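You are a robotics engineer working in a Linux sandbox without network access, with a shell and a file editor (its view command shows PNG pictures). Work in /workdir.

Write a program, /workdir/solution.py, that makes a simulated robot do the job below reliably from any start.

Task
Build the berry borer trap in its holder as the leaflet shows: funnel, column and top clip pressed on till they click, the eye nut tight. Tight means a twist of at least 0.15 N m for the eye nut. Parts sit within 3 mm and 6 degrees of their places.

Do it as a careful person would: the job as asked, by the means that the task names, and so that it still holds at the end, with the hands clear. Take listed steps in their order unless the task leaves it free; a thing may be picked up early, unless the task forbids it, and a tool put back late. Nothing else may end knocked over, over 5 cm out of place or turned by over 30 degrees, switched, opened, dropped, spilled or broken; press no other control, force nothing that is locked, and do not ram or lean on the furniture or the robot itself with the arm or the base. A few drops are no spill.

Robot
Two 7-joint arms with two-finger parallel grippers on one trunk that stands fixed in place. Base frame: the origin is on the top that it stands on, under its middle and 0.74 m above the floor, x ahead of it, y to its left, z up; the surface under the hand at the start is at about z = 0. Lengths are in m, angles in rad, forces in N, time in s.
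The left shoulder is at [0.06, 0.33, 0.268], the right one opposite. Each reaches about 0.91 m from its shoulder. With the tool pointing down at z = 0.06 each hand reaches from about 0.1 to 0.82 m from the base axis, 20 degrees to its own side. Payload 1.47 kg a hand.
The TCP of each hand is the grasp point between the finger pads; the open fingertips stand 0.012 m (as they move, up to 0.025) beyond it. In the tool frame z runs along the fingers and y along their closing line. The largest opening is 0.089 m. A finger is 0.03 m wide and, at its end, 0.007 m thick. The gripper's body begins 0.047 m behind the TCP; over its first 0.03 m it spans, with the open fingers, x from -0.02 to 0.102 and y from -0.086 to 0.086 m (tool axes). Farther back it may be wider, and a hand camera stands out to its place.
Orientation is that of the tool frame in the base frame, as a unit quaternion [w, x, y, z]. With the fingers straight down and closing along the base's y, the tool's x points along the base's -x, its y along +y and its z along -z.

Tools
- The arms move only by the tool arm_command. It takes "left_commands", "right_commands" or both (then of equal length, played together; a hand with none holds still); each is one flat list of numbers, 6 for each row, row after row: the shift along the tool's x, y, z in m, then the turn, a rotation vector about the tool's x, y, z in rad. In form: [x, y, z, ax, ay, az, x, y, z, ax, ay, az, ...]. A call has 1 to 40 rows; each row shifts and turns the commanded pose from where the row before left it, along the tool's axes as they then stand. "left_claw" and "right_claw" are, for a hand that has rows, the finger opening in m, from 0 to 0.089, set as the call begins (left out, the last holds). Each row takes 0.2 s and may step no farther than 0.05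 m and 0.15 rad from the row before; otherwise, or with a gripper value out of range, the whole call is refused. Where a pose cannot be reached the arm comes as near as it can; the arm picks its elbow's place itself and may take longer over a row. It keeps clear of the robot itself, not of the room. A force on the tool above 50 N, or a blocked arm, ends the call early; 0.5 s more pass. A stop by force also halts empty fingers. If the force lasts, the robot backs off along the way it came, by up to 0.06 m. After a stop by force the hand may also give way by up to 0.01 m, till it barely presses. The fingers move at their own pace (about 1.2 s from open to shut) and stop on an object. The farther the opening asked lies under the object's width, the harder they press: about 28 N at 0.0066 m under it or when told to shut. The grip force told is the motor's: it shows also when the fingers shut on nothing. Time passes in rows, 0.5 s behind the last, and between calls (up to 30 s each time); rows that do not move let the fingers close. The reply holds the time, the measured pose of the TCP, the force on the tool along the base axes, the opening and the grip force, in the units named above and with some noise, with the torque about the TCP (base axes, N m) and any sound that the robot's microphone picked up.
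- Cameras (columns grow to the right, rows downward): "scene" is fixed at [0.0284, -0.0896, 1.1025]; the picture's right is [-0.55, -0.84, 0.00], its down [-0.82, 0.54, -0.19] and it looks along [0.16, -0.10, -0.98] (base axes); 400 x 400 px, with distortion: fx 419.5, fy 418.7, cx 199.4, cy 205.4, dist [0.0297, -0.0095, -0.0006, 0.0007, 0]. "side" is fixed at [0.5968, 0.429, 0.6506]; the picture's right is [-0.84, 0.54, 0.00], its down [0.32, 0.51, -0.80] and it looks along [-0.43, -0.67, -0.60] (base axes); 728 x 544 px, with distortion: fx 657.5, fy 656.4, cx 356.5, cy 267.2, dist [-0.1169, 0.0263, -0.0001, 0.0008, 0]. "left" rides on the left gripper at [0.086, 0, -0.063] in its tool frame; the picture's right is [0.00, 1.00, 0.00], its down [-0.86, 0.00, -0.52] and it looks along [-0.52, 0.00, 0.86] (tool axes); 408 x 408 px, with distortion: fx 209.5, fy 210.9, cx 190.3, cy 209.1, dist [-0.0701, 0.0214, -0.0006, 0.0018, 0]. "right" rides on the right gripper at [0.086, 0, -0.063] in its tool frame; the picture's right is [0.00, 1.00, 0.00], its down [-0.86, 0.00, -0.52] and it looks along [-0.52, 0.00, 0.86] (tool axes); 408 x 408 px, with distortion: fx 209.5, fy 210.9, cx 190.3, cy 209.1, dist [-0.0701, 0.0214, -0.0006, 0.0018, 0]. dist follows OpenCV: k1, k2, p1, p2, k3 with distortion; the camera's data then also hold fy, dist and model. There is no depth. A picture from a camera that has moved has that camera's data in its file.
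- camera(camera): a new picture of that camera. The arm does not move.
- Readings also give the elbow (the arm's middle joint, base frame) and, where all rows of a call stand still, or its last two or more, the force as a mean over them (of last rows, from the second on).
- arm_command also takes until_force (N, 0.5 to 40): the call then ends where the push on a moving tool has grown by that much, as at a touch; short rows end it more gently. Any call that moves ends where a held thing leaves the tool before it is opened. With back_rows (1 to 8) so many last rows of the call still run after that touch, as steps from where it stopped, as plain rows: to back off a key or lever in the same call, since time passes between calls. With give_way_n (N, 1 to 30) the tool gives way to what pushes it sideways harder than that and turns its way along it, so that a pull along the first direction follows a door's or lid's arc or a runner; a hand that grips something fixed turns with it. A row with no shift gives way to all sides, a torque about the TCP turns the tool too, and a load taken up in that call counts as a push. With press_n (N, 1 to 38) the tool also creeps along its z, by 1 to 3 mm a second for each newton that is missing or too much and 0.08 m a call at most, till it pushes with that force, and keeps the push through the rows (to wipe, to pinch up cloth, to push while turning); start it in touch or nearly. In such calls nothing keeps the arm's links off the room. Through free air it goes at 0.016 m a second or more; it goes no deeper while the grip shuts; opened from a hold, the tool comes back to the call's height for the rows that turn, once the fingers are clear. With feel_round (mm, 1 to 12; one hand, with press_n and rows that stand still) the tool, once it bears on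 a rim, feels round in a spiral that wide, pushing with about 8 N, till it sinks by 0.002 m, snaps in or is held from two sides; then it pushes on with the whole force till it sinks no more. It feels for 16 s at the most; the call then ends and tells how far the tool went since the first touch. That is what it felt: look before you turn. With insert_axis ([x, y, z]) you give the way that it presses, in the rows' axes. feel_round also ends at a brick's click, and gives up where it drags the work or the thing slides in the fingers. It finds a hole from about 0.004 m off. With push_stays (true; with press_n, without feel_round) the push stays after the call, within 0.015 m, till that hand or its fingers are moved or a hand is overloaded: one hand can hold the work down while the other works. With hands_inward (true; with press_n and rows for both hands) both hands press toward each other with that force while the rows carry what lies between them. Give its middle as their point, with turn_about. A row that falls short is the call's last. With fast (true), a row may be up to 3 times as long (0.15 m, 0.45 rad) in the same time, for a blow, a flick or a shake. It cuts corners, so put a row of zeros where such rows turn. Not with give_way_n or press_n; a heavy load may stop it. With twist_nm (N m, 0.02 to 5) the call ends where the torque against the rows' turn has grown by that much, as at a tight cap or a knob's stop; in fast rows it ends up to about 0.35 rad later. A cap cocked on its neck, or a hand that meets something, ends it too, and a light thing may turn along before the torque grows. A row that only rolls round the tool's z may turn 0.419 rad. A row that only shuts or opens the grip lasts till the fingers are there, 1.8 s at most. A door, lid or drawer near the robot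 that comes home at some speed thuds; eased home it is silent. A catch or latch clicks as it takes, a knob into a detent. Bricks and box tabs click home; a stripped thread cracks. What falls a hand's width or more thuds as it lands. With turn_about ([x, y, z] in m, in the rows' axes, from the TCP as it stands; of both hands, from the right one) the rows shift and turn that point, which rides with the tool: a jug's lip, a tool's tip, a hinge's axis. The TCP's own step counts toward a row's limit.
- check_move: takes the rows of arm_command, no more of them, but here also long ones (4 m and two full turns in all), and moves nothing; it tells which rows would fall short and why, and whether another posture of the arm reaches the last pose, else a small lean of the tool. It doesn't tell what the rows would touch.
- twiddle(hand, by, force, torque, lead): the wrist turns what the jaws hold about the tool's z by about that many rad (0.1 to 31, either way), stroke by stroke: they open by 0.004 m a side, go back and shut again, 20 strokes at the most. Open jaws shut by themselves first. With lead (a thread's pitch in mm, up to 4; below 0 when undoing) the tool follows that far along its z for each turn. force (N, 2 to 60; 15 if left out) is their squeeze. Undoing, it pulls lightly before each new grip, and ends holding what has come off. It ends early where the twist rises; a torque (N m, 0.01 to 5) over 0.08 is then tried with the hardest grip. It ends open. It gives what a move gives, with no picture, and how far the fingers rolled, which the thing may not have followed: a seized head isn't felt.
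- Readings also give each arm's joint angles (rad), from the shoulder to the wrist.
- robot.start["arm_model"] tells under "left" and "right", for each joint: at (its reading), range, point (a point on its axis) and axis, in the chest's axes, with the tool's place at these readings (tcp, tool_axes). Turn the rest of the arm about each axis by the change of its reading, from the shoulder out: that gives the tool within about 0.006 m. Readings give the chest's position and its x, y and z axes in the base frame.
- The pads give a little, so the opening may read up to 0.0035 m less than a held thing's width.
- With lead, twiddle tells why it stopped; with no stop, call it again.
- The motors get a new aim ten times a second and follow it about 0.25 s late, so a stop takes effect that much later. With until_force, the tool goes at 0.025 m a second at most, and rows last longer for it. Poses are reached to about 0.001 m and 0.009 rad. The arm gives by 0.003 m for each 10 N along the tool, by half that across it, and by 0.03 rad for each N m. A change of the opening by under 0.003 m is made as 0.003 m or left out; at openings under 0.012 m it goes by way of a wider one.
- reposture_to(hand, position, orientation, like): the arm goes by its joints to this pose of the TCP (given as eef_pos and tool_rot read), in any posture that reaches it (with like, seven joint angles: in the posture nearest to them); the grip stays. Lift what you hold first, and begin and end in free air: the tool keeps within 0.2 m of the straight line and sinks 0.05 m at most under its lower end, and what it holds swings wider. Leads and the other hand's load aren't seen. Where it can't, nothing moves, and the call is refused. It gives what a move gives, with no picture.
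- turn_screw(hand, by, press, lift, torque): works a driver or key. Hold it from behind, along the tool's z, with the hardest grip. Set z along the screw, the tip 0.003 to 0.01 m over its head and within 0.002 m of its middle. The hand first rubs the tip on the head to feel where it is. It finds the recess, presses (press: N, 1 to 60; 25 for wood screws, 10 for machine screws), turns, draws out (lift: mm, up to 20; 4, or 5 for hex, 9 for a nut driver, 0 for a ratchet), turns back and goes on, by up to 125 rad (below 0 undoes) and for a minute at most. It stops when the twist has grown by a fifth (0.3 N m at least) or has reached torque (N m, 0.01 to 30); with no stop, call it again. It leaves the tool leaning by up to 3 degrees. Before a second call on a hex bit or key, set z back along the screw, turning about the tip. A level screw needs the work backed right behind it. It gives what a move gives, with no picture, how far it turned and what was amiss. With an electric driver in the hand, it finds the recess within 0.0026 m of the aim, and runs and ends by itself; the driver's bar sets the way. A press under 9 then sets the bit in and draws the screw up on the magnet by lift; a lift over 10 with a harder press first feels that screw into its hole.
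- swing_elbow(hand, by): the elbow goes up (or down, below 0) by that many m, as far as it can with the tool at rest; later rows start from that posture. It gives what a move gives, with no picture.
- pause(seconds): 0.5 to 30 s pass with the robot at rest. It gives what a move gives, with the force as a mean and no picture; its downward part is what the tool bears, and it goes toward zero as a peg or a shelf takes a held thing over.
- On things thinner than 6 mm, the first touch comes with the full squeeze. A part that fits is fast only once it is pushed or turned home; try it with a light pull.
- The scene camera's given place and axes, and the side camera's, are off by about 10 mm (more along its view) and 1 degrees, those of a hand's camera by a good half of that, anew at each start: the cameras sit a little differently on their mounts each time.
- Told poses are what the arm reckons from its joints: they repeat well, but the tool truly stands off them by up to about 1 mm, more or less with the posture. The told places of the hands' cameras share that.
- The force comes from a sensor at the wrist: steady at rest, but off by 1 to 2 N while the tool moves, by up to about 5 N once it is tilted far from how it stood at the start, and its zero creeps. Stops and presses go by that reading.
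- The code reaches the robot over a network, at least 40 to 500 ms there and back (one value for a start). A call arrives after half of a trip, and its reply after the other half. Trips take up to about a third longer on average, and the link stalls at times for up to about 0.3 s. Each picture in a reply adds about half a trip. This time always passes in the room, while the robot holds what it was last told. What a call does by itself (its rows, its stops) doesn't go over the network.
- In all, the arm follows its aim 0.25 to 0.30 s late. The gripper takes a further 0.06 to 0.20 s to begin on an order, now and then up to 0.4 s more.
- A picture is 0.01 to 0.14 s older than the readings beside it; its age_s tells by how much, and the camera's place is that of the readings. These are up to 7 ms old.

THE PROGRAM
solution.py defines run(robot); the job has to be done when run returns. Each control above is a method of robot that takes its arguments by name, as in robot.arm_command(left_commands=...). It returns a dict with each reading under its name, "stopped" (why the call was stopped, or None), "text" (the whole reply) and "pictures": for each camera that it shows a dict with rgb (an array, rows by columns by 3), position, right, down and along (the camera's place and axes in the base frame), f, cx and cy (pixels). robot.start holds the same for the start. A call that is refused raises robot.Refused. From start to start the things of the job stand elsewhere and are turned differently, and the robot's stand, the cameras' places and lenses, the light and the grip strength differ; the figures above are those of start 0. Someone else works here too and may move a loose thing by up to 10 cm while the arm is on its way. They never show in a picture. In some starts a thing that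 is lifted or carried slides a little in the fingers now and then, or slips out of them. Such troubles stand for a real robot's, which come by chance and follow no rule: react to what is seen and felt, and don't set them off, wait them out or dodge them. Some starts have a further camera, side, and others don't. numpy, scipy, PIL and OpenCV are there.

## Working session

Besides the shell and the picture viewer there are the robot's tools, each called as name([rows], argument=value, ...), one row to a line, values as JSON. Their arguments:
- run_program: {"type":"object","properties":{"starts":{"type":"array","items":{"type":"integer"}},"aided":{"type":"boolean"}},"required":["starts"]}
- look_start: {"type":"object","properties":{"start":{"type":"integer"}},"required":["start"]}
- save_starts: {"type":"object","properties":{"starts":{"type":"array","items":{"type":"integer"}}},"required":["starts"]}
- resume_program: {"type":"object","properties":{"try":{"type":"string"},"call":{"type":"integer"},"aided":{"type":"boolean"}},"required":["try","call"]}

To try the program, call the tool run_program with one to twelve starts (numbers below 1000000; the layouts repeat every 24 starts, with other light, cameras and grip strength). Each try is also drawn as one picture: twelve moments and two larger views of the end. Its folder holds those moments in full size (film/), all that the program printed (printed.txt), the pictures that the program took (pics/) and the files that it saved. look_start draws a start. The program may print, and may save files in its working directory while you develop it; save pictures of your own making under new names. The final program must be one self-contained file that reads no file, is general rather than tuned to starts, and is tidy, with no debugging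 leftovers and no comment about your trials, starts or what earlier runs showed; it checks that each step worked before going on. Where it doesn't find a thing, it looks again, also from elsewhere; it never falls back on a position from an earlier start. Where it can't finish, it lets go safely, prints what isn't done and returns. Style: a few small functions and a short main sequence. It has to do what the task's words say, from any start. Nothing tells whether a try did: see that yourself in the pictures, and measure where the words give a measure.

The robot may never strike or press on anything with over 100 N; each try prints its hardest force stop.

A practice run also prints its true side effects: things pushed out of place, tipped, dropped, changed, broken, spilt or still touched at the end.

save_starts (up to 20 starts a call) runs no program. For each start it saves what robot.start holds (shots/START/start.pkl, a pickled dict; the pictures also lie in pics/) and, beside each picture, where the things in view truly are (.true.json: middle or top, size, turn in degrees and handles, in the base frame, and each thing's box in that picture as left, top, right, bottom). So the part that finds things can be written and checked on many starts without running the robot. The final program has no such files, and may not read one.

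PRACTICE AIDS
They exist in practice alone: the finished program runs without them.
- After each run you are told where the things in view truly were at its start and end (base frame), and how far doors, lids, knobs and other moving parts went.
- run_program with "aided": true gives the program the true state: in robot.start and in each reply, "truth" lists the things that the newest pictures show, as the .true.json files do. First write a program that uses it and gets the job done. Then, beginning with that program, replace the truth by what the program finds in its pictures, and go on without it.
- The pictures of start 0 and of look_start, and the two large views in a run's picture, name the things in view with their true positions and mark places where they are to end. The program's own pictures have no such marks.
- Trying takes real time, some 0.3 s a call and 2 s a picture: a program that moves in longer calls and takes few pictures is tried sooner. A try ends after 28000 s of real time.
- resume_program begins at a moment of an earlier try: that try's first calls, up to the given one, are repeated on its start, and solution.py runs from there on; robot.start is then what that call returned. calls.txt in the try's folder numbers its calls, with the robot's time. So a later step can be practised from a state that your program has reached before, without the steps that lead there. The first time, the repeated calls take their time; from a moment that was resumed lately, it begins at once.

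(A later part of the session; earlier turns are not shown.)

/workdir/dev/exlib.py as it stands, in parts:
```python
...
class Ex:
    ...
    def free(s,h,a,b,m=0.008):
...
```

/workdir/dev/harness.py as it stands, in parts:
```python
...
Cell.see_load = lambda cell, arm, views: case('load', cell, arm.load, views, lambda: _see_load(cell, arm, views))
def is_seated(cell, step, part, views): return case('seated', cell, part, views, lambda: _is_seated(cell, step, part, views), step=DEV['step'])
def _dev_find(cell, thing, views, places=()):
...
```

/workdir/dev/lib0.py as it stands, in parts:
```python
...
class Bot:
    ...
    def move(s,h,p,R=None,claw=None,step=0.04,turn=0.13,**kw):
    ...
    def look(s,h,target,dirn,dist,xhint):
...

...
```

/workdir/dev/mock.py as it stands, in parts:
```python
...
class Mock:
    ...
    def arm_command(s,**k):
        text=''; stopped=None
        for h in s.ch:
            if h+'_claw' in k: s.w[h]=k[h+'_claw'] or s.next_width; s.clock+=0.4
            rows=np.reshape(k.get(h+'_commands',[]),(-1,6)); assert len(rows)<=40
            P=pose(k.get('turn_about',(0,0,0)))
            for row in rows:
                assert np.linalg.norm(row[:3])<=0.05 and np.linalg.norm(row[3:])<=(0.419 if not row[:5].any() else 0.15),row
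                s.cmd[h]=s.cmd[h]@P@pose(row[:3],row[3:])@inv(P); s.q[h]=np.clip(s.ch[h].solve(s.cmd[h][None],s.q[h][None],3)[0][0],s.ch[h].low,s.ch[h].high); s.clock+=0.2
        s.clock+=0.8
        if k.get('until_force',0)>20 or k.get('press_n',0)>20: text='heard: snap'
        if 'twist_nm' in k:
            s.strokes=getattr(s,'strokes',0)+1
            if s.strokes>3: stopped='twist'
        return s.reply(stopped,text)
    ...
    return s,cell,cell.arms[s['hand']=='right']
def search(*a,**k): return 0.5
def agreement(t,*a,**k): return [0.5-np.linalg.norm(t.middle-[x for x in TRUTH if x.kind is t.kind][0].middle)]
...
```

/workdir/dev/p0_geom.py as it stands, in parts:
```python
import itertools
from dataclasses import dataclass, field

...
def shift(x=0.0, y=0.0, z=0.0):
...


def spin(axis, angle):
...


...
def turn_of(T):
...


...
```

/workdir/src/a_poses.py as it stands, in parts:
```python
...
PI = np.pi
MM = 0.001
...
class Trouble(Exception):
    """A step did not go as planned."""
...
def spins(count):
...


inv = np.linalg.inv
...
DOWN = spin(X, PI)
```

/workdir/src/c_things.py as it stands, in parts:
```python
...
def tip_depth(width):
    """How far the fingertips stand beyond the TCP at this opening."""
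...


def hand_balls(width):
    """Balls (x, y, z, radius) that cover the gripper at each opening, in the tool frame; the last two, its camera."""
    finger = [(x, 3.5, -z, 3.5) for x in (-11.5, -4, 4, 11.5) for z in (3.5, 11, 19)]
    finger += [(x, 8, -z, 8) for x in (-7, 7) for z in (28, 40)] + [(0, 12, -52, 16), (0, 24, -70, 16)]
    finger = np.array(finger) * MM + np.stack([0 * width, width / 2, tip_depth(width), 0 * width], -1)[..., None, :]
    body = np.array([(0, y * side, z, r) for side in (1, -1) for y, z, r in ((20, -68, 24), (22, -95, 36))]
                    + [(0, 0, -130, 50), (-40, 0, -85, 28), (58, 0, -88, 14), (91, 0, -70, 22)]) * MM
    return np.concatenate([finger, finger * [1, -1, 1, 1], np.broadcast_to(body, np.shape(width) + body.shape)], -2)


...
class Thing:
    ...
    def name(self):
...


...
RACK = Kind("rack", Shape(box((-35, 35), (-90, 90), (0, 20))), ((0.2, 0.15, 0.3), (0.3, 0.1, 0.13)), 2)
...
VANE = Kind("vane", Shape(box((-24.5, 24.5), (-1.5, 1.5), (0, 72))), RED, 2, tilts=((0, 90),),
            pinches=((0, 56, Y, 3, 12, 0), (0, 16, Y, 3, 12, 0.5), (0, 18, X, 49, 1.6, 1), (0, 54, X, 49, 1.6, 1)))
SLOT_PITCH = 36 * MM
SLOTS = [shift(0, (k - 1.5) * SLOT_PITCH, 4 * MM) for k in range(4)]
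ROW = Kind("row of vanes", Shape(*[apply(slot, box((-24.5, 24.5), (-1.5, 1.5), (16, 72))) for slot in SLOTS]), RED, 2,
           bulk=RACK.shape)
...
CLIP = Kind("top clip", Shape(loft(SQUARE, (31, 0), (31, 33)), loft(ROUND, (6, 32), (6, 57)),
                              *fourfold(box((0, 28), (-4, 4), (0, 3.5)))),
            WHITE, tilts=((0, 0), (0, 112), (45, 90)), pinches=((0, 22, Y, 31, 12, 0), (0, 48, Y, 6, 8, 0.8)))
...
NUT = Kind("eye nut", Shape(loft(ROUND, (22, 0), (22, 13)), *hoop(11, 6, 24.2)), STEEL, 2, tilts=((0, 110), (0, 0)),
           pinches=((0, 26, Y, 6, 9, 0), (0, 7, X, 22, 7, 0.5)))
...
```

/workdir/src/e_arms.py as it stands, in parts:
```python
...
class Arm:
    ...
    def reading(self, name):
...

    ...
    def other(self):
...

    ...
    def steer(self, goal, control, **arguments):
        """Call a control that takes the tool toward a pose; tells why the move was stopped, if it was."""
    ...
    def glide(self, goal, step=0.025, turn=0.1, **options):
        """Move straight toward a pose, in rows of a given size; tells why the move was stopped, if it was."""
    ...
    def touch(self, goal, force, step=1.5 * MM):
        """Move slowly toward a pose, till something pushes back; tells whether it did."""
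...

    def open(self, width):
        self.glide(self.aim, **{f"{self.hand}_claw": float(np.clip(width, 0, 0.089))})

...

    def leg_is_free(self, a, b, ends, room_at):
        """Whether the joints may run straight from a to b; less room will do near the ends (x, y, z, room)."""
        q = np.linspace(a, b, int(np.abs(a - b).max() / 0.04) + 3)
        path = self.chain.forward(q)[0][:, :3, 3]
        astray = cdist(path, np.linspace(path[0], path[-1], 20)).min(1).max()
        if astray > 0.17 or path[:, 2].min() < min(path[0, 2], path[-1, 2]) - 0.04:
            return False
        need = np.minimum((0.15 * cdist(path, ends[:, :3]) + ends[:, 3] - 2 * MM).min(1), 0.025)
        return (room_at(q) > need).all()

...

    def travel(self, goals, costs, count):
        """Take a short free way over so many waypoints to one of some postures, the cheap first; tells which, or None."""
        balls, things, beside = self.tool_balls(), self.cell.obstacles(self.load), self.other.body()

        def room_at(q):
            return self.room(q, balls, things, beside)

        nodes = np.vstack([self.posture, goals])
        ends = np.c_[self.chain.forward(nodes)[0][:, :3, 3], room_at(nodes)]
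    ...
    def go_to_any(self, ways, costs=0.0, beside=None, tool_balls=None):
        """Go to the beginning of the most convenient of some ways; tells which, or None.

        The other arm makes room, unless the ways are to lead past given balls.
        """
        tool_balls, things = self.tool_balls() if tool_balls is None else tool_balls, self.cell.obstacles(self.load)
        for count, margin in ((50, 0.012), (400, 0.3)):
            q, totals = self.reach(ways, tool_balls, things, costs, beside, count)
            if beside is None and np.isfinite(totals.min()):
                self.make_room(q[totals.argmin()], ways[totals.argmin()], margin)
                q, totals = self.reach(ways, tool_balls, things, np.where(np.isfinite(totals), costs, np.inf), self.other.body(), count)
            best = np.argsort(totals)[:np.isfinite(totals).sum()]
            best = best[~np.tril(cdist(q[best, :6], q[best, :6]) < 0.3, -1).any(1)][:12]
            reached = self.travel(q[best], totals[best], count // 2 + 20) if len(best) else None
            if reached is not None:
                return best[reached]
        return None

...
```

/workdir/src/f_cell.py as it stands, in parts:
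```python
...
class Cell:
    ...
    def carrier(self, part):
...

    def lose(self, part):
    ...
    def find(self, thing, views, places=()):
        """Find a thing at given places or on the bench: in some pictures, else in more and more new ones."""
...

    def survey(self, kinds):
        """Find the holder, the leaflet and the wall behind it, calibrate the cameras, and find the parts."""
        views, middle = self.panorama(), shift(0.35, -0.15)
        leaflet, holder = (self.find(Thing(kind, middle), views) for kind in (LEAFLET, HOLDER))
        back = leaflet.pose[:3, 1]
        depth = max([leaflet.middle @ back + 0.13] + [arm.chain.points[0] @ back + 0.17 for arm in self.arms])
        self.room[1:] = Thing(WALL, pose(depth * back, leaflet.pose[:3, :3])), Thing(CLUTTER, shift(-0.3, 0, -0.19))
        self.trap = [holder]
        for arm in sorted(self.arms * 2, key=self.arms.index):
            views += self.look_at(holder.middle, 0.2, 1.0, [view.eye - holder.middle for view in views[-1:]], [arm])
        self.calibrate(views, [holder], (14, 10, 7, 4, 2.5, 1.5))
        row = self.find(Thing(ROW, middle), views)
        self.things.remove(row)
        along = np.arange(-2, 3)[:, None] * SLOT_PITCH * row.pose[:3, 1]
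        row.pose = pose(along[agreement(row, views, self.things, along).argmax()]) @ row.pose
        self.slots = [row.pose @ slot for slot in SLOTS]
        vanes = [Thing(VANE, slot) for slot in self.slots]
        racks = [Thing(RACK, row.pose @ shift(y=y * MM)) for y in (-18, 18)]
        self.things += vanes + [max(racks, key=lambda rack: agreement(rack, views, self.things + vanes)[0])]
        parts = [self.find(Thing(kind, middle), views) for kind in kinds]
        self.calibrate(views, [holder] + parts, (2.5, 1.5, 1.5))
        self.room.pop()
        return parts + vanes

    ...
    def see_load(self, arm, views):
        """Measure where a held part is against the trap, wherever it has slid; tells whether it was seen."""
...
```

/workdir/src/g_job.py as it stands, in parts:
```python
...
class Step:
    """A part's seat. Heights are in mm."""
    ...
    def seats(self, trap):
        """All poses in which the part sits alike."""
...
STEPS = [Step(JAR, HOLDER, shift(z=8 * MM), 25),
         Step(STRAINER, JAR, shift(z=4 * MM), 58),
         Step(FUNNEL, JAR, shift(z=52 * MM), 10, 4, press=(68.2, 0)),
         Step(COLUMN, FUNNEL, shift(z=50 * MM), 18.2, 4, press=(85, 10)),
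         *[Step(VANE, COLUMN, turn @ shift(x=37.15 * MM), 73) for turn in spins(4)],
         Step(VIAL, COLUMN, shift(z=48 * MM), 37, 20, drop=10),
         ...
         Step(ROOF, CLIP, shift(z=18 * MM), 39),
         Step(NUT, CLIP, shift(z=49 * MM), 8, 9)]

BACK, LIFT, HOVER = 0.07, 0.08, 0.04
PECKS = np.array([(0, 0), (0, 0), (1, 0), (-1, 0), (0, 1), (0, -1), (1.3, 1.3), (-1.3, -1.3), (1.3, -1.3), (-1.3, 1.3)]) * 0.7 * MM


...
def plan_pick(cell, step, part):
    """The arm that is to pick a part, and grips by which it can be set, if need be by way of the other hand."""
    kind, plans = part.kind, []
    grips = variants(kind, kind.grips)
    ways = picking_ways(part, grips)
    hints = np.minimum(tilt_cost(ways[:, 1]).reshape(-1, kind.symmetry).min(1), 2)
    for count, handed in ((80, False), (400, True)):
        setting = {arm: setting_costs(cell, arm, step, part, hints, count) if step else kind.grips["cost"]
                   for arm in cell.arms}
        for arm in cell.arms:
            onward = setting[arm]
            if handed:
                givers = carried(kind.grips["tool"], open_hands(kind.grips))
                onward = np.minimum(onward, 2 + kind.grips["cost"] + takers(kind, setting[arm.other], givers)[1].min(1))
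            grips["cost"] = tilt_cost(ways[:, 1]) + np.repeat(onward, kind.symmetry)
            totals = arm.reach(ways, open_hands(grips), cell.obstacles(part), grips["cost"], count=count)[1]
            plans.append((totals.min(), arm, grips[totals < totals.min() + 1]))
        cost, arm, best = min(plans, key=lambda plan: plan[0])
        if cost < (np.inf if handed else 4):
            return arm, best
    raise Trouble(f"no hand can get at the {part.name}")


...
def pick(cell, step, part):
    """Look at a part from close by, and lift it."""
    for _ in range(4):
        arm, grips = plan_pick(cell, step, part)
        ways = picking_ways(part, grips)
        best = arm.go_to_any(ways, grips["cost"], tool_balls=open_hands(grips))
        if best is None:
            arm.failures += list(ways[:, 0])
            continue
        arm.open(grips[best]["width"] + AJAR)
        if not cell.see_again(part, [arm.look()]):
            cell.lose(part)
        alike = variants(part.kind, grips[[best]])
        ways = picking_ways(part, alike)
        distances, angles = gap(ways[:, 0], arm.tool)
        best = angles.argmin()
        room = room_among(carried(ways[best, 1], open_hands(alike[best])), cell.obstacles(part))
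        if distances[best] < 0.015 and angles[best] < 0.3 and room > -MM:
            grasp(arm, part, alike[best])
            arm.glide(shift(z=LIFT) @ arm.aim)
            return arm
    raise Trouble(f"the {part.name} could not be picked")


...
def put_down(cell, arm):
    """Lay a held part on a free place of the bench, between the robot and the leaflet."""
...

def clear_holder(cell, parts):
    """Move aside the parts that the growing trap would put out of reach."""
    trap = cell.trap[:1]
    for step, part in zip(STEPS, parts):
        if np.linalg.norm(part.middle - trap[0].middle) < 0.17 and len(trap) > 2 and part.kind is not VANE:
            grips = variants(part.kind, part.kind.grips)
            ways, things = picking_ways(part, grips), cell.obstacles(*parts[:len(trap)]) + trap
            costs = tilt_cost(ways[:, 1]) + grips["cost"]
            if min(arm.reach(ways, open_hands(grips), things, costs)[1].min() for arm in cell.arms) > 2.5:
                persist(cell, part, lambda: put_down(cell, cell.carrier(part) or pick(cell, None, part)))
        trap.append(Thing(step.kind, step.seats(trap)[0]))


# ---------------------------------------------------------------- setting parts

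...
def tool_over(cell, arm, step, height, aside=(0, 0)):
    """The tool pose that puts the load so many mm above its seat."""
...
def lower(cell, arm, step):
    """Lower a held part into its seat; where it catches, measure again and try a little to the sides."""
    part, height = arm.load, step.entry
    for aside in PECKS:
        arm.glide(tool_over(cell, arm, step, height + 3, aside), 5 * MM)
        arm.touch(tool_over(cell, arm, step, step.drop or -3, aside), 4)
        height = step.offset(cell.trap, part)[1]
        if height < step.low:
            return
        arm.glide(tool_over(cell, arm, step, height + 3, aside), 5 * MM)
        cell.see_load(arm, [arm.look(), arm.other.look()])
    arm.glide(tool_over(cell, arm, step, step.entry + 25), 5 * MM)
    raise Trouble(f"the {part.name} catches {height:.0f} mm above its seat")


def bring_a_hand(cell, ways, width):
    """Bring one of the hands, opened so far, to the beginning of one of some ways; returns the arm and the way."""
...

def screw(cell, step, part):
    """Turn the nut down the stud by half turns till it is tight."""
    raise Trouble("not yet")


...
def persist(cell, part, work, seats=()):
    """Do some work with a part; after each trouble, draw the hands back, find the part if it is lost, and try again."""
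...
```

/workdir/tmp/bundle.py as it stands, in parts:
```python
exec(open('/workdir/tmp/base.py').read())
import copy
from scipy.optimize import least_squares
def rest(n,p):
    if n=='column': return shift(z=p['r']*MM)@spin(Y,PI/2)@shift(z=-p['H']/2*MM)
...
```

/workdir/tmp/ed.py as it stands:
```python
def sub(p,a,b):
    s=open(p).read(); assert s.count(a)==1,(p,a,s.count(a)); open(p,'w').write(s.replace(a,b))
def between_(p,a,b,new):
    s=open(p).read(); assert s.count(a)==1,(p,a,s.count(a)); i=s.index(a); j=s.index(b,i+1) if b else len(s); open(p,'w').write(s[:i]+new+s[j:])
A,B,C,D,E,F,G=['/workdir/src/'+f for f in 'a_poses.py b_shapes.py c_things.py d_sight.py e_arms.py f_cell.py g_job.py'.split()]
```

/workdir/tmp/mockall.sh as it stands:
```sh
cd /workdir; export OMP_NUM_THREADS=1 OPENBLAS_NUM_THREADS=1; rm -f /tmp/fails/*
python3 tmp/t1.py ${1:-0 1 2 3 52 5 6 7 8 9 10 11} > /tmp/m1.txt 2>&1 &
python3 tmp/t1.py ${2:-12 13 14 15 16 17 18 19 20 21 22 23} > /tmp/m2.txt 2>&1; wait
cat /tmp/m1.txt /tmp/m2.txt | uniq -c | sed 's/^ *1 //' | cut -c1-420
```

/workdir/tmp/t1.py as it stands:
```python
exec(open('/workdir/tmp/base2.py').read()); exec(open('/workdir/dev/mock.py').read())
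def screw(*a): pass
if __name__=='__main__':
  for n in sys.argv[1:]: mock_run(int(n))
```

```bash
cd /workdir && awk '/STEP 11/,0' runs/025_start3/trace.txt | grep -v camera | cut -c1-290
```

```text
== STEP 11 eye nut after call 382 clock 663 cpu 0
383 repost L after>bring_a_hand>go_to_any>make_room>retire>go  t666 p[271.9, 543.0, 349.9] w88.6 F[0.1, -0.4, 0.0] 
384 repost R after>bring_a_hand>go  t670 p[319.7, -180.1, 319.0] w20.2 F[-0.1, 1.6, -0.2] 
385 arm_co R after>bring_a_hand>open {'right_claw': 0.04} t672 p[319.7, -180.0, 319.0] w40.0 F[-0.1, 1.5, 0.0] 
386 arm_co R after>touch {'until_force': 4, 'rows': '9:[-0.0, -0.1, 40.2][0.0, 0.1, -0.0]'} t674 p[319.4, -181.2, 277.7] w40.0 F[-0.3, 1.3, -0.2] 
387 arm_co R after>open {'right_claw': 0.0} t676 p[319.4, -180.9, 277.8] w6.1 F[-0.3, 1.4, -0.2] 
388 arm_co R after {'twist_nm': 0.06, 'press_n': 3, 'rows': '8:[0.0, 0.0, 0.0][0.0, 0.0, 45.0]'} t678 p[319.8, -180.3, 277.8] w6.1 F[-0.7, 1.4, 2.6] T[-0.24, 0.02, 0.01] 
389 arm_co R after {'twist_nm': 0.06, 'press_n': 3, 'rows': '8:[0.0, 0.0, 0.0][0.0, 0.0, 45.0]'} t680 p[319.1, -180.4, 277.5] w6.1 F[-0.5, 1.5, 2.7] T[-0.2, 0.0, 0.02] 
390 arm_co R after {'twist_nm': 0.06, 'press_n': 3, 'rows': '8:[0.0, 0.0, 0.0][0.0, 0.0, 45.0]'} t683 p[319.5, -179.9, 277.4] w6.1 F[-0.2, 2.2, 2.6] T[-0.07, 0.05, 0.01] 
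391 arm_co R after {'twist_nm': 0.06, 'press_n': 3, 'rows': '8:[0.0, 0.0, 0.0][0.0, 0.0, 45.0]'} t685 p[319.5, -180.2, 277.3] w6.1 F[-0.1, 2.8, 2.8] T[-0.01, 0.01, 0.02] 
392 arm_co R after>open {'right_claw': 0.04} t686 p[319.6, -180.8, 276.3] w40.0 F[0.4, 1.3, -0.2] 
393 arm_co R after {'rows': '8:[0.0, 0.0, 0.0][0.0, 0.0, -180.0]'} t689 p[319.8, -181.0, 277.2] w40.0 F[0.1, 1.6, -0.1] 
394 arm_co R after>open {'right_claw': 0.0} t690 p[319.8, -181.1, 277.0] w6.1 F[0.2, 1.5, -0.2] 
395 arm_co R after {'twist_nm': 0.06, 'press_n': 3, 'rows': '8:[0.0, 0.0, 0.0][0.0, 0.0, 45.0]'} t693 p[319.5, -180.6, 276.9] w6.1 F[0.0, 1.3, 2.8] T[-0.21, 0.07, 0.01] 
396 arm_co R after {'twist_nm': 0.06, 'press_n': 3, 'rows': '8:[0.0, 0.0, 0.0][0.0, 0.0, 45.0]'} t695 p[319.4, -180.5, 276.5] w6.1 F[-0.4, 1.5, 2.8] T[-0.18, 0.0, 0.02] 
397 arm_co R after {'twist_nm': 0.06, 'press_n': 3, 'rows': '8:[0.0, 0.0, 0.0][0.0, 0.0, 45.0]'} t698 p[319.5, -180.6, 276.4] w6.1 F[-0.3, 2.5, 2.7] T[-0.14, 0.06, 0.01] 
398 arm_co R after {'twist_nm': 0.06, 'press_n': 3, 'rows': '8:[0.0, 0.0, 0.0][0.0, 0.0, 45.0]'} t700 p[318.9, -180.6, 276.3] w6.1 F[0.3, 2.9, 2.6] T[-0.08, -0.05, 0.02] 
399 arm_co R after>open {'right_claw': 0.04} t701 p[319.7, -180.9, 275.6] w40.0 F[-0.4, 1.6, -0.1] 
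400 arm_co R after {'rows': '8:[0.0, 0.0, 0.0][0.0, 0.0, -180.0]'} t704 p[319.3, -181.1, 275.7] w40.0 F[0.3, 1.0, 0.1] 
401 arm_co R after>open {'right_claw': 0.0} t705 p[319.2, -181.1, 275.5] w6.1 F[0.7, 1.2, 0.2] 
402 arm_co R after {'twist_nm': 0.06, 'press_n': 3, 'rows': '8:[0.0, 0.0, 0.0][0.0, 0.0, 45.0]'} t708 p[319.6, -180.9, 275.3] w6.1 F[-0.3, 1.5, 2.7] T[-0.22, 0.07, 0.02] 
403 arm_co R after {'twist_nm': 0.06, 'press_n': 3, 'rows': '8:[0.0, 0.0, 0.0][0.0, 0.0, 45.0]'} t710 p[319.4, -180.5, 275.2] w6.1 F[-0.6, 1.6, 2.7] T[-0.25, -0.01, 0.01] 
404 arm_co R after {'twist_nm': 0.06, 'press_n': 3, 'rows': '8:[0.0, 0.0, 0.0][0.0, 0.0, 45.0]'} t713 p[319.7, -181.1, 275.1] w6.1 F[-0.3, 2.3, 2.9] T[-0.08, 0.1, 0.01] 
405 arm_co R after {'twist_nm': 0.06, 'press_n': 3, 'rows': '8:[0.0, 0.0, 0.0][0.0, 0.0, 45.0]'} t715 p[319.6, -180.4, 274.9] w6.1 F[-0.1, 3.3, 2.9] T[0.07, 0.03, 0.01] 
406 arm_co R after>open {'right_claw': 0.04} t716 p[319.6, -180.3, 273.7] w40.0 F[-0.1, 1.6, 0.0] 
407 arm_co R after {'rows': '8:[0.0, 0.0, 0.0][0.0, 0.0, -180.0]'} t719 p[319.5, -181.4, 274.5] w40.0 F[-0.1, 1.2, 0.1] 
408 arm_co R after>open {'right_claw': 0.0} t720 p[319.5, -181.2, 274.2] w6.1 F[0.1, 1.4, 0.1] 
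409 arm_co R after {'twist_nm': 0.06, 'press_n': 3, 'rows': '8:[0.0, 0.0, 0.0][0.0, 0.0, 45.0]'} t723 p[319.6, -180.2, 273.9] w6.1 F[-0.6, 1.3, 2.4] T[-0.24, -0.02, 0.01] 
410 arm_co R after {'twist_nm': 0.06, 'press_n': 3, 'rows': '8:[0.0, 0.0, 0.0][0.0, 0.0, 45.0]'} t725 p[319.2, -180.1, 273.8] w6.1 F[-0.3, 1.2, 2.3] T[-0.23, -0.05, 0.01] 
411 arm_co R after {'twist_nm': 0.06, 'press_n': 3, 'rows': '8:[0.0, 0.0, 0.0][0.0, 0.0, 45.0]'} t727 p[319.7, -180.1, 273.7] w6.1 F[-0.6, 1.6, 3.1] T[-0.18, -0.03, 0.01] 
412 arm_co R after {'twist_nm': 0.06, 'press_n': 3, 'rows': '8:[0.0, 0.0, 0.0][0.0, 0.0, 45.0]'} t729 p[319.7, -180.4, 273.6] w6.1 F[-0.5, 2.1, 2.9] T[-0.16, 0.0, 0.02] 
413 arm_co R after>open {'right_claw': 0.04} t731 p[319.4, -180.7, 272.8] w40.0 F[-0.2, 1.6, 0.0] 
414 arm_co R after {'rows': '8:[0.0, 0.0, 0.0][0.0, 0.0, -180.0]'} t733 p[319.6, -180.9, 272.9] w40.0 F[0.3, 1.3, 0.3] 
415 arm_co R after>open {'right_claw': 0.0} t735 p[319.9, -180.9, 273.3] w6.1 F[0.1, 1.7, 1.6] 
416 arm_co R after {'twist_nm': 0.06, 'press_n': 3, 'rows': '8:[0.0, 0.0, 0.0][0.0, 0.0, 45.0]'} t739 p[319.1, -180.5, 273.2] w6.1 F[0.6, 1.5, 3.2] T[-0.29, -0.03, 0.02] 
417 arm_co R after {'twist_nm': 0.06, 'press_n': 3, 'rows': '8:[0.0, 0.0, 0.0][0.0, 0.0, 45.0]'} t741 p[319.5, -180.4, 273.0] w6.1 F[-0.2, 2.0, 0.6] T[-0.13, -0.01, 0.0] 
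418 arm_co R after {'twist_nm': 0.06, 'press_n': 3, 'rows': '8:[0.0, 0.0, 0.0][0.0, 0.0, 45.0]'} t744 p[319.3, -180.4, 272.8] w6.1 F[-0.3, 1.7, 2.6] T[0.0, 0.02, 0.02] 
419 arm_co R after {'twist_nm': 0.06, 'press_n': 3, 'rows': '8:[0.0, 0.0, 0.0][0.0, 0.0, 45.0]'} t746 p[319.4, -180.6, 272.7] w6.1 F[0.2, 2.0, 2.8] T[-0.21, 0.05, 0.03] 
420 arm_co R after>open {'right_claw': 0.04} t748 p[319.3, -180.7, 271.9] w40.0 F[0.0, 1.5, 1.1] 
421 arm_co R after {'rows': '8:[0.0, 0.0, 0.0][0.0, 0.0, -180.0]'} t750 p[319.1, -180.9, 271.0] w40.0 F[0.1, 1.7, -0.2] 
422 arm_co R after>open {'right_claw': 0.0} t752 p[319.4, -180.7, 272.7] w6.1 F[0.3, 1.6, 2.6] 
423 arm_co R after {'twist_nm': 0.06, 'press_n': 3, 'rows': '8:[0.0, 0.0, 0.0][0.0, 0.0, 45.0]'} t755 p[319.6, -180.4, 272.6] w6.1 F[0.3, 1.2, 2.8] T[-0.19, 0.01, 0.01] 
424 arm_co R after {'twist_nm': 0.06, 'press_n': 3, 'rows': '8:[0.0, 0.0, 0.0][0.0, 0.0, 45.0]'} t757 p[319.3, -180.7, 272.4] w6.1 F[0.3, 1.2, 2.6] T[-0.22, -0.1, 0.02] 
425 arm_co R after {'twist_nm': 0.06, 'press_n': 3, 'rows': '8:[0.0, 0.0, 0.0][0.0, 0.0, 45.0]'} t760 p[319.6, -180.9, 272.3] w6.1 F[0.2, 1.4, 2.8] T[-0.23, 0.03, 0.02] 
426 arm_co R after {'twist_nm': 0.06, 'press_n': 3, 'rows': '8:[0.0, 0.0, 0.0][0.0, 0.0, 45.0]'} t762 p[319.5, -180.6, 272.2] w6.1 F[-0.3, 1.1, 3.2] T[-0.18, -0.01, 0.01] 
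427 arm_co R after>open {'right_claw': 0.04} t763 p[319.7, -180.5, 271.4] w40.0 F[-0.1, 1.6, 1.0] 
428 arm_co R after {'rows': '8:[0.0, 0.0, 0.0][0.0, 0.0, -180.0]'} t766 p[319.6, -180.3, 271.5] w40.0 F[0.1, 1.6, -0.3] 
429 arm_co R after>open {'right_claw': 0.0} t767 p[319.3, -180.6, 272.3] w6.1 F[0.3, 1.2, 2.1] 
430 arm_co R after {'twist_nm': 0.06, 'press_n': 3, 'rows': '8:[0.0, 0.0, 0.0][0.0, 0.0, 45.0]'} t770 p[319.7, -180.7, 272.1] w6.1 F[-0.2, 1.2, 3.0] T[-0.21, 0.01, 0.01] 
431 arm_co R after {'twist_nm': 0.06, 'press_n': 3, 'rows': '8:[0.0, 0.0, 0.0][0.0, 0.0, 45.0]'} t773 p[319.6, -180.6, 272.0] w6.1 F[-0.6, 1.3, 2.8] T[-0.2, -0.01, 0.02] 
432 arm_co R after {'twist_nm': 0.06, 'press_n': 3, 'rows': '8:[0.0, 0.0, 0.0][0.0, 0.0, 45.0]'} t775 p[319.7, -180.5, 271.9] w6.1 F[-0.3, 1.6, 3.1] T[-0.17, -0.02, 0.01] 
433 arm_co R after {'twist_nm': 0.06, 'press_n': 3, 'rows': '8:[0.0, 0.0, 0.0][0.0, 0.0, 45.0]'} t777 p[319.6, -180.2, 271.8] w6.1 F[0.2, 1.9, 3.3] T[0.01, 0.07, 0.02] 
434 arm_co R after>open {'right_claw': 0.04} t779 p[319.2, -180.5, 270.9] w40.0 F[0.0, 0.8, 2.5] 
435 arm_co R after {'rows': '8:[0.0, 0.0, 0.0][0.0, 0.0, -180.0]'} t781 p[319.6, -180.4, 270.4] w40.0 F[-0.1, 1.0, -0.3] 
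436 arm_co R after>open {'right_claw': 0.0} t783 p[320.0, -180.3, 271.4] w6.1 F[-0.4, 1.1, 2.4] 
437 arm_co R after {'twist_nm': 0.06, 'press_n': 3, 'rows': '8:[0.0, 0.0, 0.0][0.0, 0.0, 45.0]'} t785 p[319.7, -180.6, 271.2] w6.1 F[-0.2, 1.0, 4.5] T[-0.21, 0.05, 0.01] 
438 arm_co R after {'twist_nm': 0.06, 'press_n': 3, 'rows': '8:[0.0, 0.0, 0.0][0.0, 0.0, 45.0]'} t788 p[319.5, -180.6, 271.3] w6.1 F[0.5, 0.9, 2.4] T[-0.13, -0.07, 0.02] 
439 arm_co R after {'twist_nm': 0.06, 'press_n': 3, 'rows': '8:[0.0, 0.0, 0.0][0.0, 0.0, 45.0]'} t790 p[319.9, -180.8, 271.2] w6.1 F[-0.2, 1.3, 3.0] T[-0.22, 0.01, 0.01] 
440 arm_co R after {'twist_nm': 0.06, 'press_n': 3, 'rows': '8:[0.0, 0.0, 0.0][0.0, 0.0, 45.0]'} t792 p[319.7, -180.6, 271.1] w6.1 F[-0.2, 1.5, 2.8] T[-0.25, -0.01, 0.05] 
441 arm_co R after>open {'right_claw': 0.04} t794 p[319.8, -180.9, 270.3] w40.0 F[0.3, 1.8, 1.4] 
442 arm_co R after {'rows': '8:[0.0, 0.0, 0.0][0.0, 0.0, -180.0]'} t796 p[319.5, -180.9, 270.7] w40.0 F[0.0, 1.6, 0.1] 
443 arm_co R after>open {'right_claw': 0.0} t798 p[319.4, -180.8, 271.2] w6.1 F[0.0, 1.9, 2.1] 
444 arm_co R after {'twist_nm': 0.06, 'press_n': 3, 'rows': '8:[0.0, 0.0, 0.0][0.0, 0.0, 45.0]'} t799 p[319.5, -181.1, 271.2] w6.1 F[0.3, 1.8, 0.6] T[-0.24, -0.05, -0.14] stopped in row 2 (right hand): the torque grew by the amount asked; the commanded pose is now the measured one
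445 arm_co R after {'twist_nm': 0.3, 'rows': '2:[0.0, 0.0, 0.0][0.0, 0.0, 1.1]'} t800 p[319.4, -181.0, 271.2] w6.1 F[0.3, 1.7, 0.2] T[-0.26, 0.05, 0.01] 
   q7 -1.059 grip 27.4
446 arm_co R after {'twist_nm': 0.3, 'rows': '2:[0.0, 0.0, 0.0][0.0, 0.0, 1.1]'} t801 p[319.4, -181.0, 271.2] w6.1 F[0.0, 1.7, 0.1] T[-0.27, 0.02, 0.02] 
   q7 -1.042 grip 27.4
447 arm_co R after {'twist_nm': 0.3, 'rows': '2:[0.0, 0.0, 0.0][0.0, 0.0, 1.1]'} t802 p[319.4, -181.0, 271.2] w6.1 F[0.0, 1.7, 0.2] T[-0.26, 0.02, 0.02] 
   q7 -1.026 grip 27.1
448 arm_co R after {'twist_nm': 0.3, 'rows': '2:[0.0, 0.0, 0.0][0.0, 0.0, 1.1]'} t804 p[319.5, -180.9, 271.2] w6.1 F[0.0, 1.4, 0.1] T[-0.21, -0.04, 0.09] 
   q7 -1.007 grip 28.3
449 arm_co R after {'twist_nm': 0.3, 'rows': '2:[0.0, 0.0, 0.0][0.0, 0.0, 1.1]'} t805 p[319.5, -180.8, 271.2] w6.1 F[0.0, 1.5, -0.1] T[-0.24, -0.03, 0.19] 
   q7 -0.991 grip 27.7
450 arm_co R after {'twist_nm': 0.3, 'rows': '2:[0.0, 0.0, 0.0][0.0, 0.0, 1.1]'} t806 p[319.5, -180.8, 271.2] w6.1 F[0.1, 1.5, -0.1] T[-0.24, 0.0, 0.19] 
   q7 -0.977 grip 27.2
451 arm_co R after {'twist_nm': 0.3, 'rows': '2:[0.0, 0.0, 0.0][0.0, 0.0, 1.1]'} t807 p[319.5, -180.7, 271.2] w6.1 F[0.2, 1.4, -0.3] T[-0.22, 0.0, 0.21] 
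   q7 -0.956 grip 27.7
452 arm_co R after {'twist_nm': 0.3, 'rows': '2:[0.0, 0.0, 0.0][0.0, 0.0, 1.1]'} t808 p[319.5, -180.7, 271.2] w6.1 F[-0.1, 1.3, -0.1] T[-0.21, -0.03, 0.23] 
   q7 -0.942 grip 27.6
453 arm_co R after {'twist_nm': 0.3, 'rows': '2:[0.0, 0.0, 0.0][0.0, 0.0, 1.1]'} t809 p[319.5, -180.8, 271.2] w6.1 F[-0.1, 1.3, -0.1] T[-0.21, -0.02, 0.22] 
   q7 -0.922 grip 27.1
454 arm_co R after {'twist_nm': 0.3, 'rows': '2:[0.0, 0.0, 0.0][0.0, 0.0, 1.1]'} t810 p[319.5, -180.7, 271.2] w6.1 F[0.0, 1.4, -0.2] T[-0.23, -0.01, 0.24] 
   q7 -0.904 grip 27.2
455 arm_co R after {'twist_nm': 0.3, 'rows': '2:[0.0, 0.0, 0.0][0.0, 0.0, 1.1]'} t811 p[319.5, -180.7, 271.2] w6.1 F[-0.2, 1.3, -0.2] T[-0.21, -0.04, 0.25] 
   q7 -0.887 grip 27.2
456 arm_co R after {'twist_nm': 0.3, 'rows': '2:[0.0, 0.0, 0.0][0.0, 0.0, 1.1]'} t812 p[319.5, -180.7, 271.2] w6.1 F[-0.1, 1.4, -0.1] T[-0.23, -0.04, 0.26] 
   q7 -0.869 grip 27.6
457 arm_co R after {'twist_nm': 0.3, 'rows': '2:[0.0, 0.0, 0.0][0.0, 0.0, 1.1]'} t813 p[319.4, -180.7, 271.2] w6.1 F[-0.1, 1.4, -0.1] T[-0.24, -0.04, 0.26] 
   q7 -0.85 grip 27.7
458 arm_co R after {'twist_nm': 0.3, 'rows': '2:[0.0, 0.0, 0.0][0.0, 0.0, 1.1]'} t814 p[319.4, -180.7, 271.2] w6.1 F[-0.1, 1.6, -0.1] T[-0.24, -0.02, 0.3] 
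   q7 -0.836 grip 27.1
459 arm_co R after {'twist_nm': 0.3, 'rows': '2:[0.0, 0.0, 0.0][0.0, 0.0, 1.1]'} t815 p[319.4, -180.7, 271.2] w6.1 F[-0.2, 1.8, 0.0] T[-0.28, -0.05, 0.29] 
   q7 -0.817 grip 27.2
460 arm_co R after {'twist_nm': 0.3, 'rows': '2:[0.0, 0.0, 0.0][0.0, 0.0, 1.1]'} t816 p[319.4, -180.7, 271.2] w6.1 F[0.2, 1.6, -0.3] T[-0.26, 0.02, 0.3] 
   q7 -0.799 grip 27.1
461 arm_co R after {'twist_nm': 0.3, 'rows': '2:[0.0, 0.0, 0.0][0.0, 0.0, 1.1]'} t817 p[319.4, -180.7, 271.2] w6.1 F[0.2, 1.6, -0.3] T[-0.25, 0.03, 0.32] 
   q7 -0.782 grip 27.7
462 arm_co R after {'twist_nm': 0.3, 'rows': '2:[0.0, 0.0, 0.0][0.0, 0.0, 1.1]'} t818 p[319.4, -180.7, 271.2] w6.1 F[0.1, 1.3, -0.4] T[-0.23, 0.01, 0.33] 
   q7 -0.768 grip 27.7
463 arm_co R after {'twist_nm': 0.3, 'rows': '2:[0.0, 0.0, 0.0][0.0, 0.0, 1.1]'} t820 p[319.4, -180.6, 271.2] w6.1 F[-0.1, 1.5, 0.1] T[-0.27, -0.03, 0.36] 
   q7 -0.747 grip 27.4
464 arm_co R after {'twist_nm': 0.3, 'rows': '2:[0.0, 0.0, 0.0][0.0, 0.0, 1.1]'} t821 p[319.4, -180.6, 271.2] w6.1 F[-0.1, 1.3, 0.1] T[-0.23, -0.02, 0.38] 
   q7 -0.731 grip 27.5
465 arm_co R after {'twist_nm': 0.3, 'rows': '2:[0.0, 0.0, 0.0][0.0, 0.0, 1.1]'} t822 p[319.3, -180.6, 271.2] w6.5 F[-0.3, 1.3, 0.0] T[-0.23, -0.06, 0.36] 
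   q7 -0.714 grip 27.4
466 arm_co R after {'twist_nm': 0.3, 'rows': '2:[0.0, 0.0, 0.0][0.0, 0.0, 1.1]'} t823 p[319.3, -180.6, 271.2] w6.5 F[0.0, 1.3, -0.2] T[-0.23, -0.02, 0.39] 
   q7 -0.695 grip 27.4
467 arm_co R after {'twist_nm': 0.3, 'rows': '2:[0.0, 0.0, 0.0][0.0, 0.0, 1.1]'} t824 p[319.3, -180.6, 271.2] w6.5 F[-0.1, 1.6, 0.0] T[-0.28, -0.03, 0.39] 
   q7 -0.679 grip 27.3
468 arm_co R after {'twist_nm': 0.3, 'rows': '2:[0.0, 0.0, 0.0][0.0, 0.0, 1.1]'} t825 p[319.3, -180.5, 271.2] w6.5 F[-0.1, 1.5, -0.1] T[-0.27, -0.03, 0.44] 
   q7 -0.661 grip 27.1
469 arm_co R after {'twist_nm': 0.3, 'rows': '2:[0.0, 0.0, 0.0][0.0, 0.0, 1.1]'} t826 p[319.3, -180.5, 271.2] w6.5 F[0.0, 1.5, 0.0] T[-0.27, -0.02, 0.43] 
   q7 -0.646 grip 27.9
470 arm_co R after {'twist_nm': 0.3, 'rows': '2:[0.0, 0.0, 0.0][0.0, 0.0, 1.1]'} t827 p[319.3, -180.5, 271.2] w6.5 F[-0.1, 1.4, 0.1] T[-0.25, -0.05, 0.43] 
   q7 -0.627 grip 27.4
471 arm_co R after {'twist_nm': 0.3, 'rows': '2:[0.0, 0.0, 0.0][0.0, 0.0, 1.1]'} t828 p[319.3, -180.5, 271.2] w6.5 F[0.0, 1.4, 0.0] T[-0.26, -0.02, 0.46] 
   q7 -0.609 grip 27.2
472 arm_co R after {'twist_nm': 0.3, 'rows': '2:[0.0, 0.0, 0.0][0.0, 0.0, 1.1]'} t829 p[319.3, -180.5, 271.2] w6.5 F[-0.1, 1.5, -0.2] T[-0.27, -0.04, 0.44] 
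   q7 -0.59 grip 27.9
473 arm_co R after {'twist_nm': 0.3, 'rows': '2:[0.0, 0.0, 0.0][0.0, 0.0, 1.1]'} t830 p[319.3, -180.5, 271.2] w6.5 F[-0.1, 1.4, -0.3] T[-0.24, -0.02, 0.48] 
   q7 -0.574 grip 27.4
474 arm_co R after {'twist_nm': 0.3, 'rows': '2:[0.0, 0.0, 0.0][0.0, 0.0, 1.1]'} t832 p[319.2, -180.5, 271.2] w6.5 F[-0.3, 1.4, -0.6] T[-0.26, -0.07, 0.47] 
   q7 -0.559 grip 27.8
475 arm_co R after>open {'right_claw': 0.04} t833 p[319.2, -180.5, 271.1] w40.0 F[-0.1, 1.7, -0.5] 
476 arm_co R after>move {'rows': '2:[-0.0, 0.0, -50.0][0.0, 0.0, 0.0]'} t834 p[319.2, -180.6, 321.3] w40.0 F[-0.2, 1.6, -0.3] 
   CASE 1 seated eye nut: True ratings [0.25] moved [0.3, 0.3, -3.2] turned [0.1, 0.1, 0.1] cpu 0.4
OFFSET (np.float64(0.7429856325977366), np.float64(-0.30020367147051696))
== END calls 478 cpu 1
```

```bash
cd /workdir; cat > /tmp/e.py <<'EOF'
exec(open('/workdir/tmp/ed.py').read())
sub(A,'import itertools\n','import copy\nimport itertools\n')
sub(G,'Step(NUT, CLIP, shift(z=49 * MM), 8, 9)]','Step(NUT, CLIP, shift(z=49 * MM), 8, 5)]')
between_(G,'def screw(','def is_seated','''def screw(cell, part):
    """Turn the nut down the stud by half turns till it is tight."""
    goals = part.pose @ spins(2) @ shift(z=17 * MM) @ DOWN @ shift(z=-tip_depth(6 * MM))
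    rolls = [goals @ spin(Z, angle) for angle in np.linspace(0, PI + 0.3, 5)]
    arm, way = bring_a_hand(cell, np.stack([shift(z=HOVER) @ goals, *rolls], 1), 0.04)
    arm.touch(way[1], 4, 5 * MM)
    tight, strokes = False, 0
    while not tight and strokes < 14:
        start = way[1] @ shift(z=min(strokes, 8) * PITCH / 2)
        arm.roll(start, -0.4)
        arm.open(0)
        tight = (arm.roll(start @ shift(z=PITCH / 2) @ spin(Z, PI), 0.1, twist_nm=TIGHT)
                 and arm.roll(arm.aim @ spin(Z, 0.3), 0.02, twist_nm=TIGHT))
        arm.open(0.04)
        strokes += 1
    arm.move(shift(z=0.05) @ arm.aim)
    if not tight:
        raise Trouble("the eye nut does not get tight")


''')
sub(G,'        screw(cell, step, part)\n','        screw(cell, part)\n')
sub(G,'BACK, LIFT, HOVER = 0.07, 0.08, 0.04\n','BACK, LIFT, HOVER = 0.07, 0.08, 0.04\nPITCH, TIGHT = 1 * MM, 0.22\n')
sub(E,'''    def open(self, width):''','''    def roll(self, goal, step, **options):
        """Roll about the tool's z, in steps of an angle, to a pose; tells whether the twist stopped it."""
        change = inv(self.aim) @ goal
        angle = np.sign(step) * ((np.sign(step) * turn_of(change)[2] + 1) % (2 * PI) - 1)
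        count = max(1, int(np.ceil(angle / step)))
        rows = [(*spin(Z, -angle * k / count)[:3, :3] @ change[:3, 3] / count, 0, 0, angle / count) for k in range(count)]
        return "torque" in (self.steer(goal, "arm_command", **{f"{self.hand}_commands": np.ravel(rows).tolist()}, **options) or "")

    def open(self, width):''')
sub(C,'''    finger = [(x, 3.5''','''    width = np.asarray(width)
    finger = [(x, 3.5''')
# planning with the future trap
sub(G,'''    """The arm that is to pick a part, and grips by which it can be set, if need be by way of the other hand."""''','''    """The cost of picking a part, the arm, and grips by which it can be set, if need be by way of the other hand."""''')
sub(G,'''        cost, arm, best = min(plans, key=lambda plan: plan[0])
        if cost < (np.inf if handed else 4):
            return arm, best
    raise Trouble(f"no hand can get at the {part.name}")
''','''        plans.sort(key=lambda plan: plan[0])
        if plans[0][0] < 4:
            break
    return plans[0]
''')
sub(G,'''        arm, grips = plan_pick(cell, step, part)
''','''        _, arm, grips = plan_pick(cell, step, part)
        if not len(grips):
            cell.lose(part)
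''')
between_(G,'def clear_holder','# ---------------------------------------------------------------- setting parts','''def clear_holder(cell, parts):
    """Move aside the parts that the growing trap would make hard to get at."""
    later = copy.copy(cell)
    later.trap = cell.trap[:1]
    for done, (step, part) in enumerate(zip(STEPS, parts)):
        later.things = [thing for thing in cell.things if thing not in parts[:done]] + later.trap[1:]
        if np.linalg.norm(part.middle - cell.trap[0].middle) < 0.17 and done > 2 and part.kind is not VANE:
            if plan_pick(later, step, part)[0] > max(plan_pick(cell, None, part)[0] + 4.5, 6):
                persist(cell, part, lambda: put_down(cell, cell.carrier(part) or pick(cell, None, part)))
        later.trap.append(Thing(step.kind, step.seats(later.trap)[0]))


''')
# lower: the nut holds fast once it is on the thread
sub(G,'''        arm.touch(tool_over(cell, arm, step, step.drop or -3, aside), 4)
''','''        free = arm.reading("force")[2]
        arm.touch(tool_over(cell, arm, step, step.drop or -3, aside), 4)
''')
sub(G,'''        cell.see_load(arm, [arm.look(), arm.other.look()])
    arm.glide(tool_over(cell, arm, step, step.entry + 25)''','''        if step.kind is NUT and arm.reading("force")[2] < free - 1.4:  # it is on the thread: the trap hangs on it
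            arm.glide(tool_over(cell, arm, step, height, aside))
            return
        cell.see_load(arm, [arm.look(), arm.other.look()])
    arm.glide(tool_over(cell, arm, step, step.entry + 25)''')
# relaxed second round
sub(E,'def leg_is_free(self, a, b, ends, room_at):','def leg_is_free(self, a, b, ends, room_at, berth):')
sub(E,'.min(1), 0.025)\n','.min(1), berth)\n')
sub(E,'def travel(self, goals, costs, count):','def travel(self, goals, costs, count, berth):')
sub(E,'ends, room_at):\n                free.add','ends, room_at, berth):\n                free.add')
sub(E,'for count, margin in ((50, 0.012), (400, 0.3)):','for count, margin, berth in ((50, 0.012, 0.025), (400, 0.3, 0.01)):')
sub(E,'count // 2 + 20)','count // 2 + 20, berth)')
# the row of vanes
between_(F,'        row = self.find(Thing(ROW','        parts = [self.find','        vanes = self.find_vanes(Thing(ROW, middle), views)\n')
sub(F,'''    def survey(self, kinds):''','''    def find_vanes(self, row, views):
        """Find the four vanes, as one row that may at first be seen a slot off, and their rack."""
        self.things.remove(self.find(row, views))
        self.things.remove(self.find(row, views, [row.pose @ shift(y=k * SLOT_PITCH) for k in range(-2, 3)]))
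        self.slots = [row.pose @ slot for slot in SLOTS]
        vanes = [Thing(VANE, slot) for slot in self.slots]
        racks = [Thing(RACK, row.pose @ shift(y=side * SLOT_PITCH / 2)) for side in (-1, 1)]
        self.things += vanes + [max(racks, key=lambda rack: agreement(rack, views, self.things + vanes)[0])]
        return vanes

    def survey(self, kinds):''')
sub('/workdir/tmp/t1.py','def screw(*a): pass\n','''_pp=plan_pick
def plan_pick(cell,step,part):
    r=_pp(cell,step,part)
    if sys._getframe(1).f_code.co_name=='clear_holder': LOG.append(f"<{part.name[-4:]} {r[0]:.1f}>")
    return r
''')
sub('/workdir/dev/mock.py',"stopped='twist'","stopped='torque'")
sub('/workdir/dev/mock.py',"(0.419 if not row[:5].any() else 0.15)","(0.419 if not row[3:5].any() else 0.15)")
sub('/workdir/dev/mock.py',"def search(*a,**k): return 0.5","def search(t,*a,**k): return agreement(t)[0] if t.kind is ROW else 0.5")
EOF
python3 /tmp/e.py; timeout 570 bash tmp/mockall.sh "1 2 10 52 13" "0 3 6 7 8"
```

```text
1 calls 310 reps 117 pics 114 sim 698 cpu 39 <lumn 3.2> <lumn 0.4> <vial inf> <vial 1.0> vial:r0/0c0.4 <clip 1.4> <clip 0.4> < nut 6.2> < nut 1.5>  nut:r5/105c0.9  jar:r0/0c0.3 iner:l30/30c1.3 nnel:l0/0c0.2 lumn:r15/105c2.6 lumn:l63/0c0.5 vane:l0/0c0.6 vane:l0/0c0.6 vane:l0/0c0.6 vane:l0/0c0.6 vial:r0/0c0.7 clip:l30/30c0.8 roof:r0/0c0.5  nut:l5/105c3.6  nut:r91/15c0.9
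the eye nut is not where it was
2 calls 266 reps 107 pics 104 sim 611 cpu 25 <lumn 1.7> <lumn 0.4> <vial inf> <vial 1.3> vial:r30/30c0.5 <clip 1.0> <clip 0.3>  jar:r15/15c0.4 iner:l0/0c0.7 nnel:l0/0c0.1 lumn:r30/60c1.0 vane:r0/0c0.6 vane:r0/0c0.8 vane:r0/0c0.6 vane:r0/0c0.6 vial:r0/0c0.6 clip:r15/15c0.4 roof:r0/0c0.4
10 calls 289 reps 111 pics 112 sim 652 cpu 30 <lumn 3.5> <lumn 0.4> <clip 0.9> <clip 0.4>  jar:r15/15c0.4 iner:l0/0c0.7 nnel:l0/0c0.1 lumn:l30/120c2.7 lumn:r69/0c0.6 vane:r30/30c1.0 vane:l15/15c0.8 vane:l15/15c0.8 vane:r0/0c0.7 vial:r15/15c0.8 clip:l0/0c0.4 roof:r0/0c0.5  nut:r10/120c3.7  nut:l56/0c0.8
52 calls 276 reps 109 pics 110 sim 628 cpu 20 <lumn 1.7> <lumn 0.4>  jar:l0/0c0.4 iner:l0/0c0.6 nnel:l0/0c0.1 lumn:r45/45c0.9 vane:r0/0c0.6 vane:r0/0c0.6 vane:r0/0c0.6 vane:r0/0c0.6 vial:r15/15c0.8 clip:r15/15c0.4 roof:r0/0c0.4  nut:r20/90c3.9  nut:l42/30c1.3
13 calls 276 reps 106 pics 110 sim 615 cpu 23 <lumn 1.7> <lumn 0.4> <vial 1.3> <vial 0.2>  jar:r0/0c0.3 iner:r0/0c0.6 nnel:r0/0c0.2 lumn:r30/60c1.1 vane:l0/0c0.6 vane:l0/0c0.6 vane:l0/0c0.6 vane:l0/0c0.6 vial:r30/30c1.1 clip:l0/0c0.4 roof:r0/0c0.5  nut:l5/105c3.6  nut:r105/0c0.7
0 calls 286 reps 112 pics 112 sim 633 cpu 34 <lumn 3.2> <lumn 0.4> <vial 1.2> <vial 0.2> <clip 2.2> <clip 1.1> < nut 4.2> < nut 1.4>  jar:l30/30c0.8 iner:l0/0c0.7 nnel:l0/0c0.1 lumn:r15/105c2.6 lumn:l46/0c0.6 vane:r30/30c1.0 vane:r15/15c0.8 vane:r0/0c0.7 vane:r0/0c0.6 vial:r15/15c0.8 clip:r30/30c0.7 roof:r0/0c0.4  nut:l5/105c3.7  nut:r52/0c0.8
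3 calls 277 reps 109 pics 110 sim 625 cpu 29 <lumn 4.4> <lumn 1.9> <vial 1.1> <vial 0.2> < nut 4.2> < nut 1.4>  jar:r0/0c0.3 iner:r0/0c0.6 nnel:r0/0c0.2 lumn:l0/90c4.0 vane:r15/15c0.8 vane:r0/0c0.6 vane:r0/0c0.6 vane:r0/0c0.6 vial:r0/0c0.7 clip:r30/30c0.7 roof:r0/0c0.4  nut:l5/105c3.6  nut:r50/0c0.7
6 calls 288 reps 112 pics 112 sim 650 cpu 32 <lumn 3.3> <lumn 0.4> <vial 2.0> <vial 0.5> <clip 0.8> <clip 0.4>  jar:l15/15c0.5 iner:l0/0c0.6 nnel:l0/0c0.1 lumn:r0/90c2.8 lumn:l62/0c0.4 vane:l15/15c0.8 vane:l15/15c0.8 vane:l15/15c0.8 vane:r0/0c0.7 vial:r30/30c1.3 clip:l0/0c0.4 roof:r0/0c0.5  nut:l5/105c3.7  nut:r64/0c0.8
7 calls 274 reps 105 pics 110 sim 610 cpu 22 <vial 0.9> <vial 0.2>  jar:l0/0c0.4 iner:l0/0c0.6 nnel:l0/0c0.2 lumn:l30/60c1.0 vane:l0/0c0.7 vane:l0/0c0.6 vane:l0/0c0.6 vane:r0/0c0.6 vial:r0/0c0.6 clip:l15/15c0.5 roof:l15/15c0.9  nut:r10/120c3.6  nut:l96/0c0.8
8 calls 287 reps 116 pics 110 sim 655 cpu 25 <clip 0.9> <clip 0.3>  jar:l0/0c0.4 iner:l30/30c1.2 nnel:r0/0c0.2 lumn:l15/75c1.4 vane:r0/0c0.6 vane:r0/0c0.6 vane:l0/0c0.6 vane:l0/0c0.6 vial:l15/15c0.8 clip:l15/15c0.4 roof:r0/0c0.5  nut:r40/150c4.7  nut:l60/45c1.7
```

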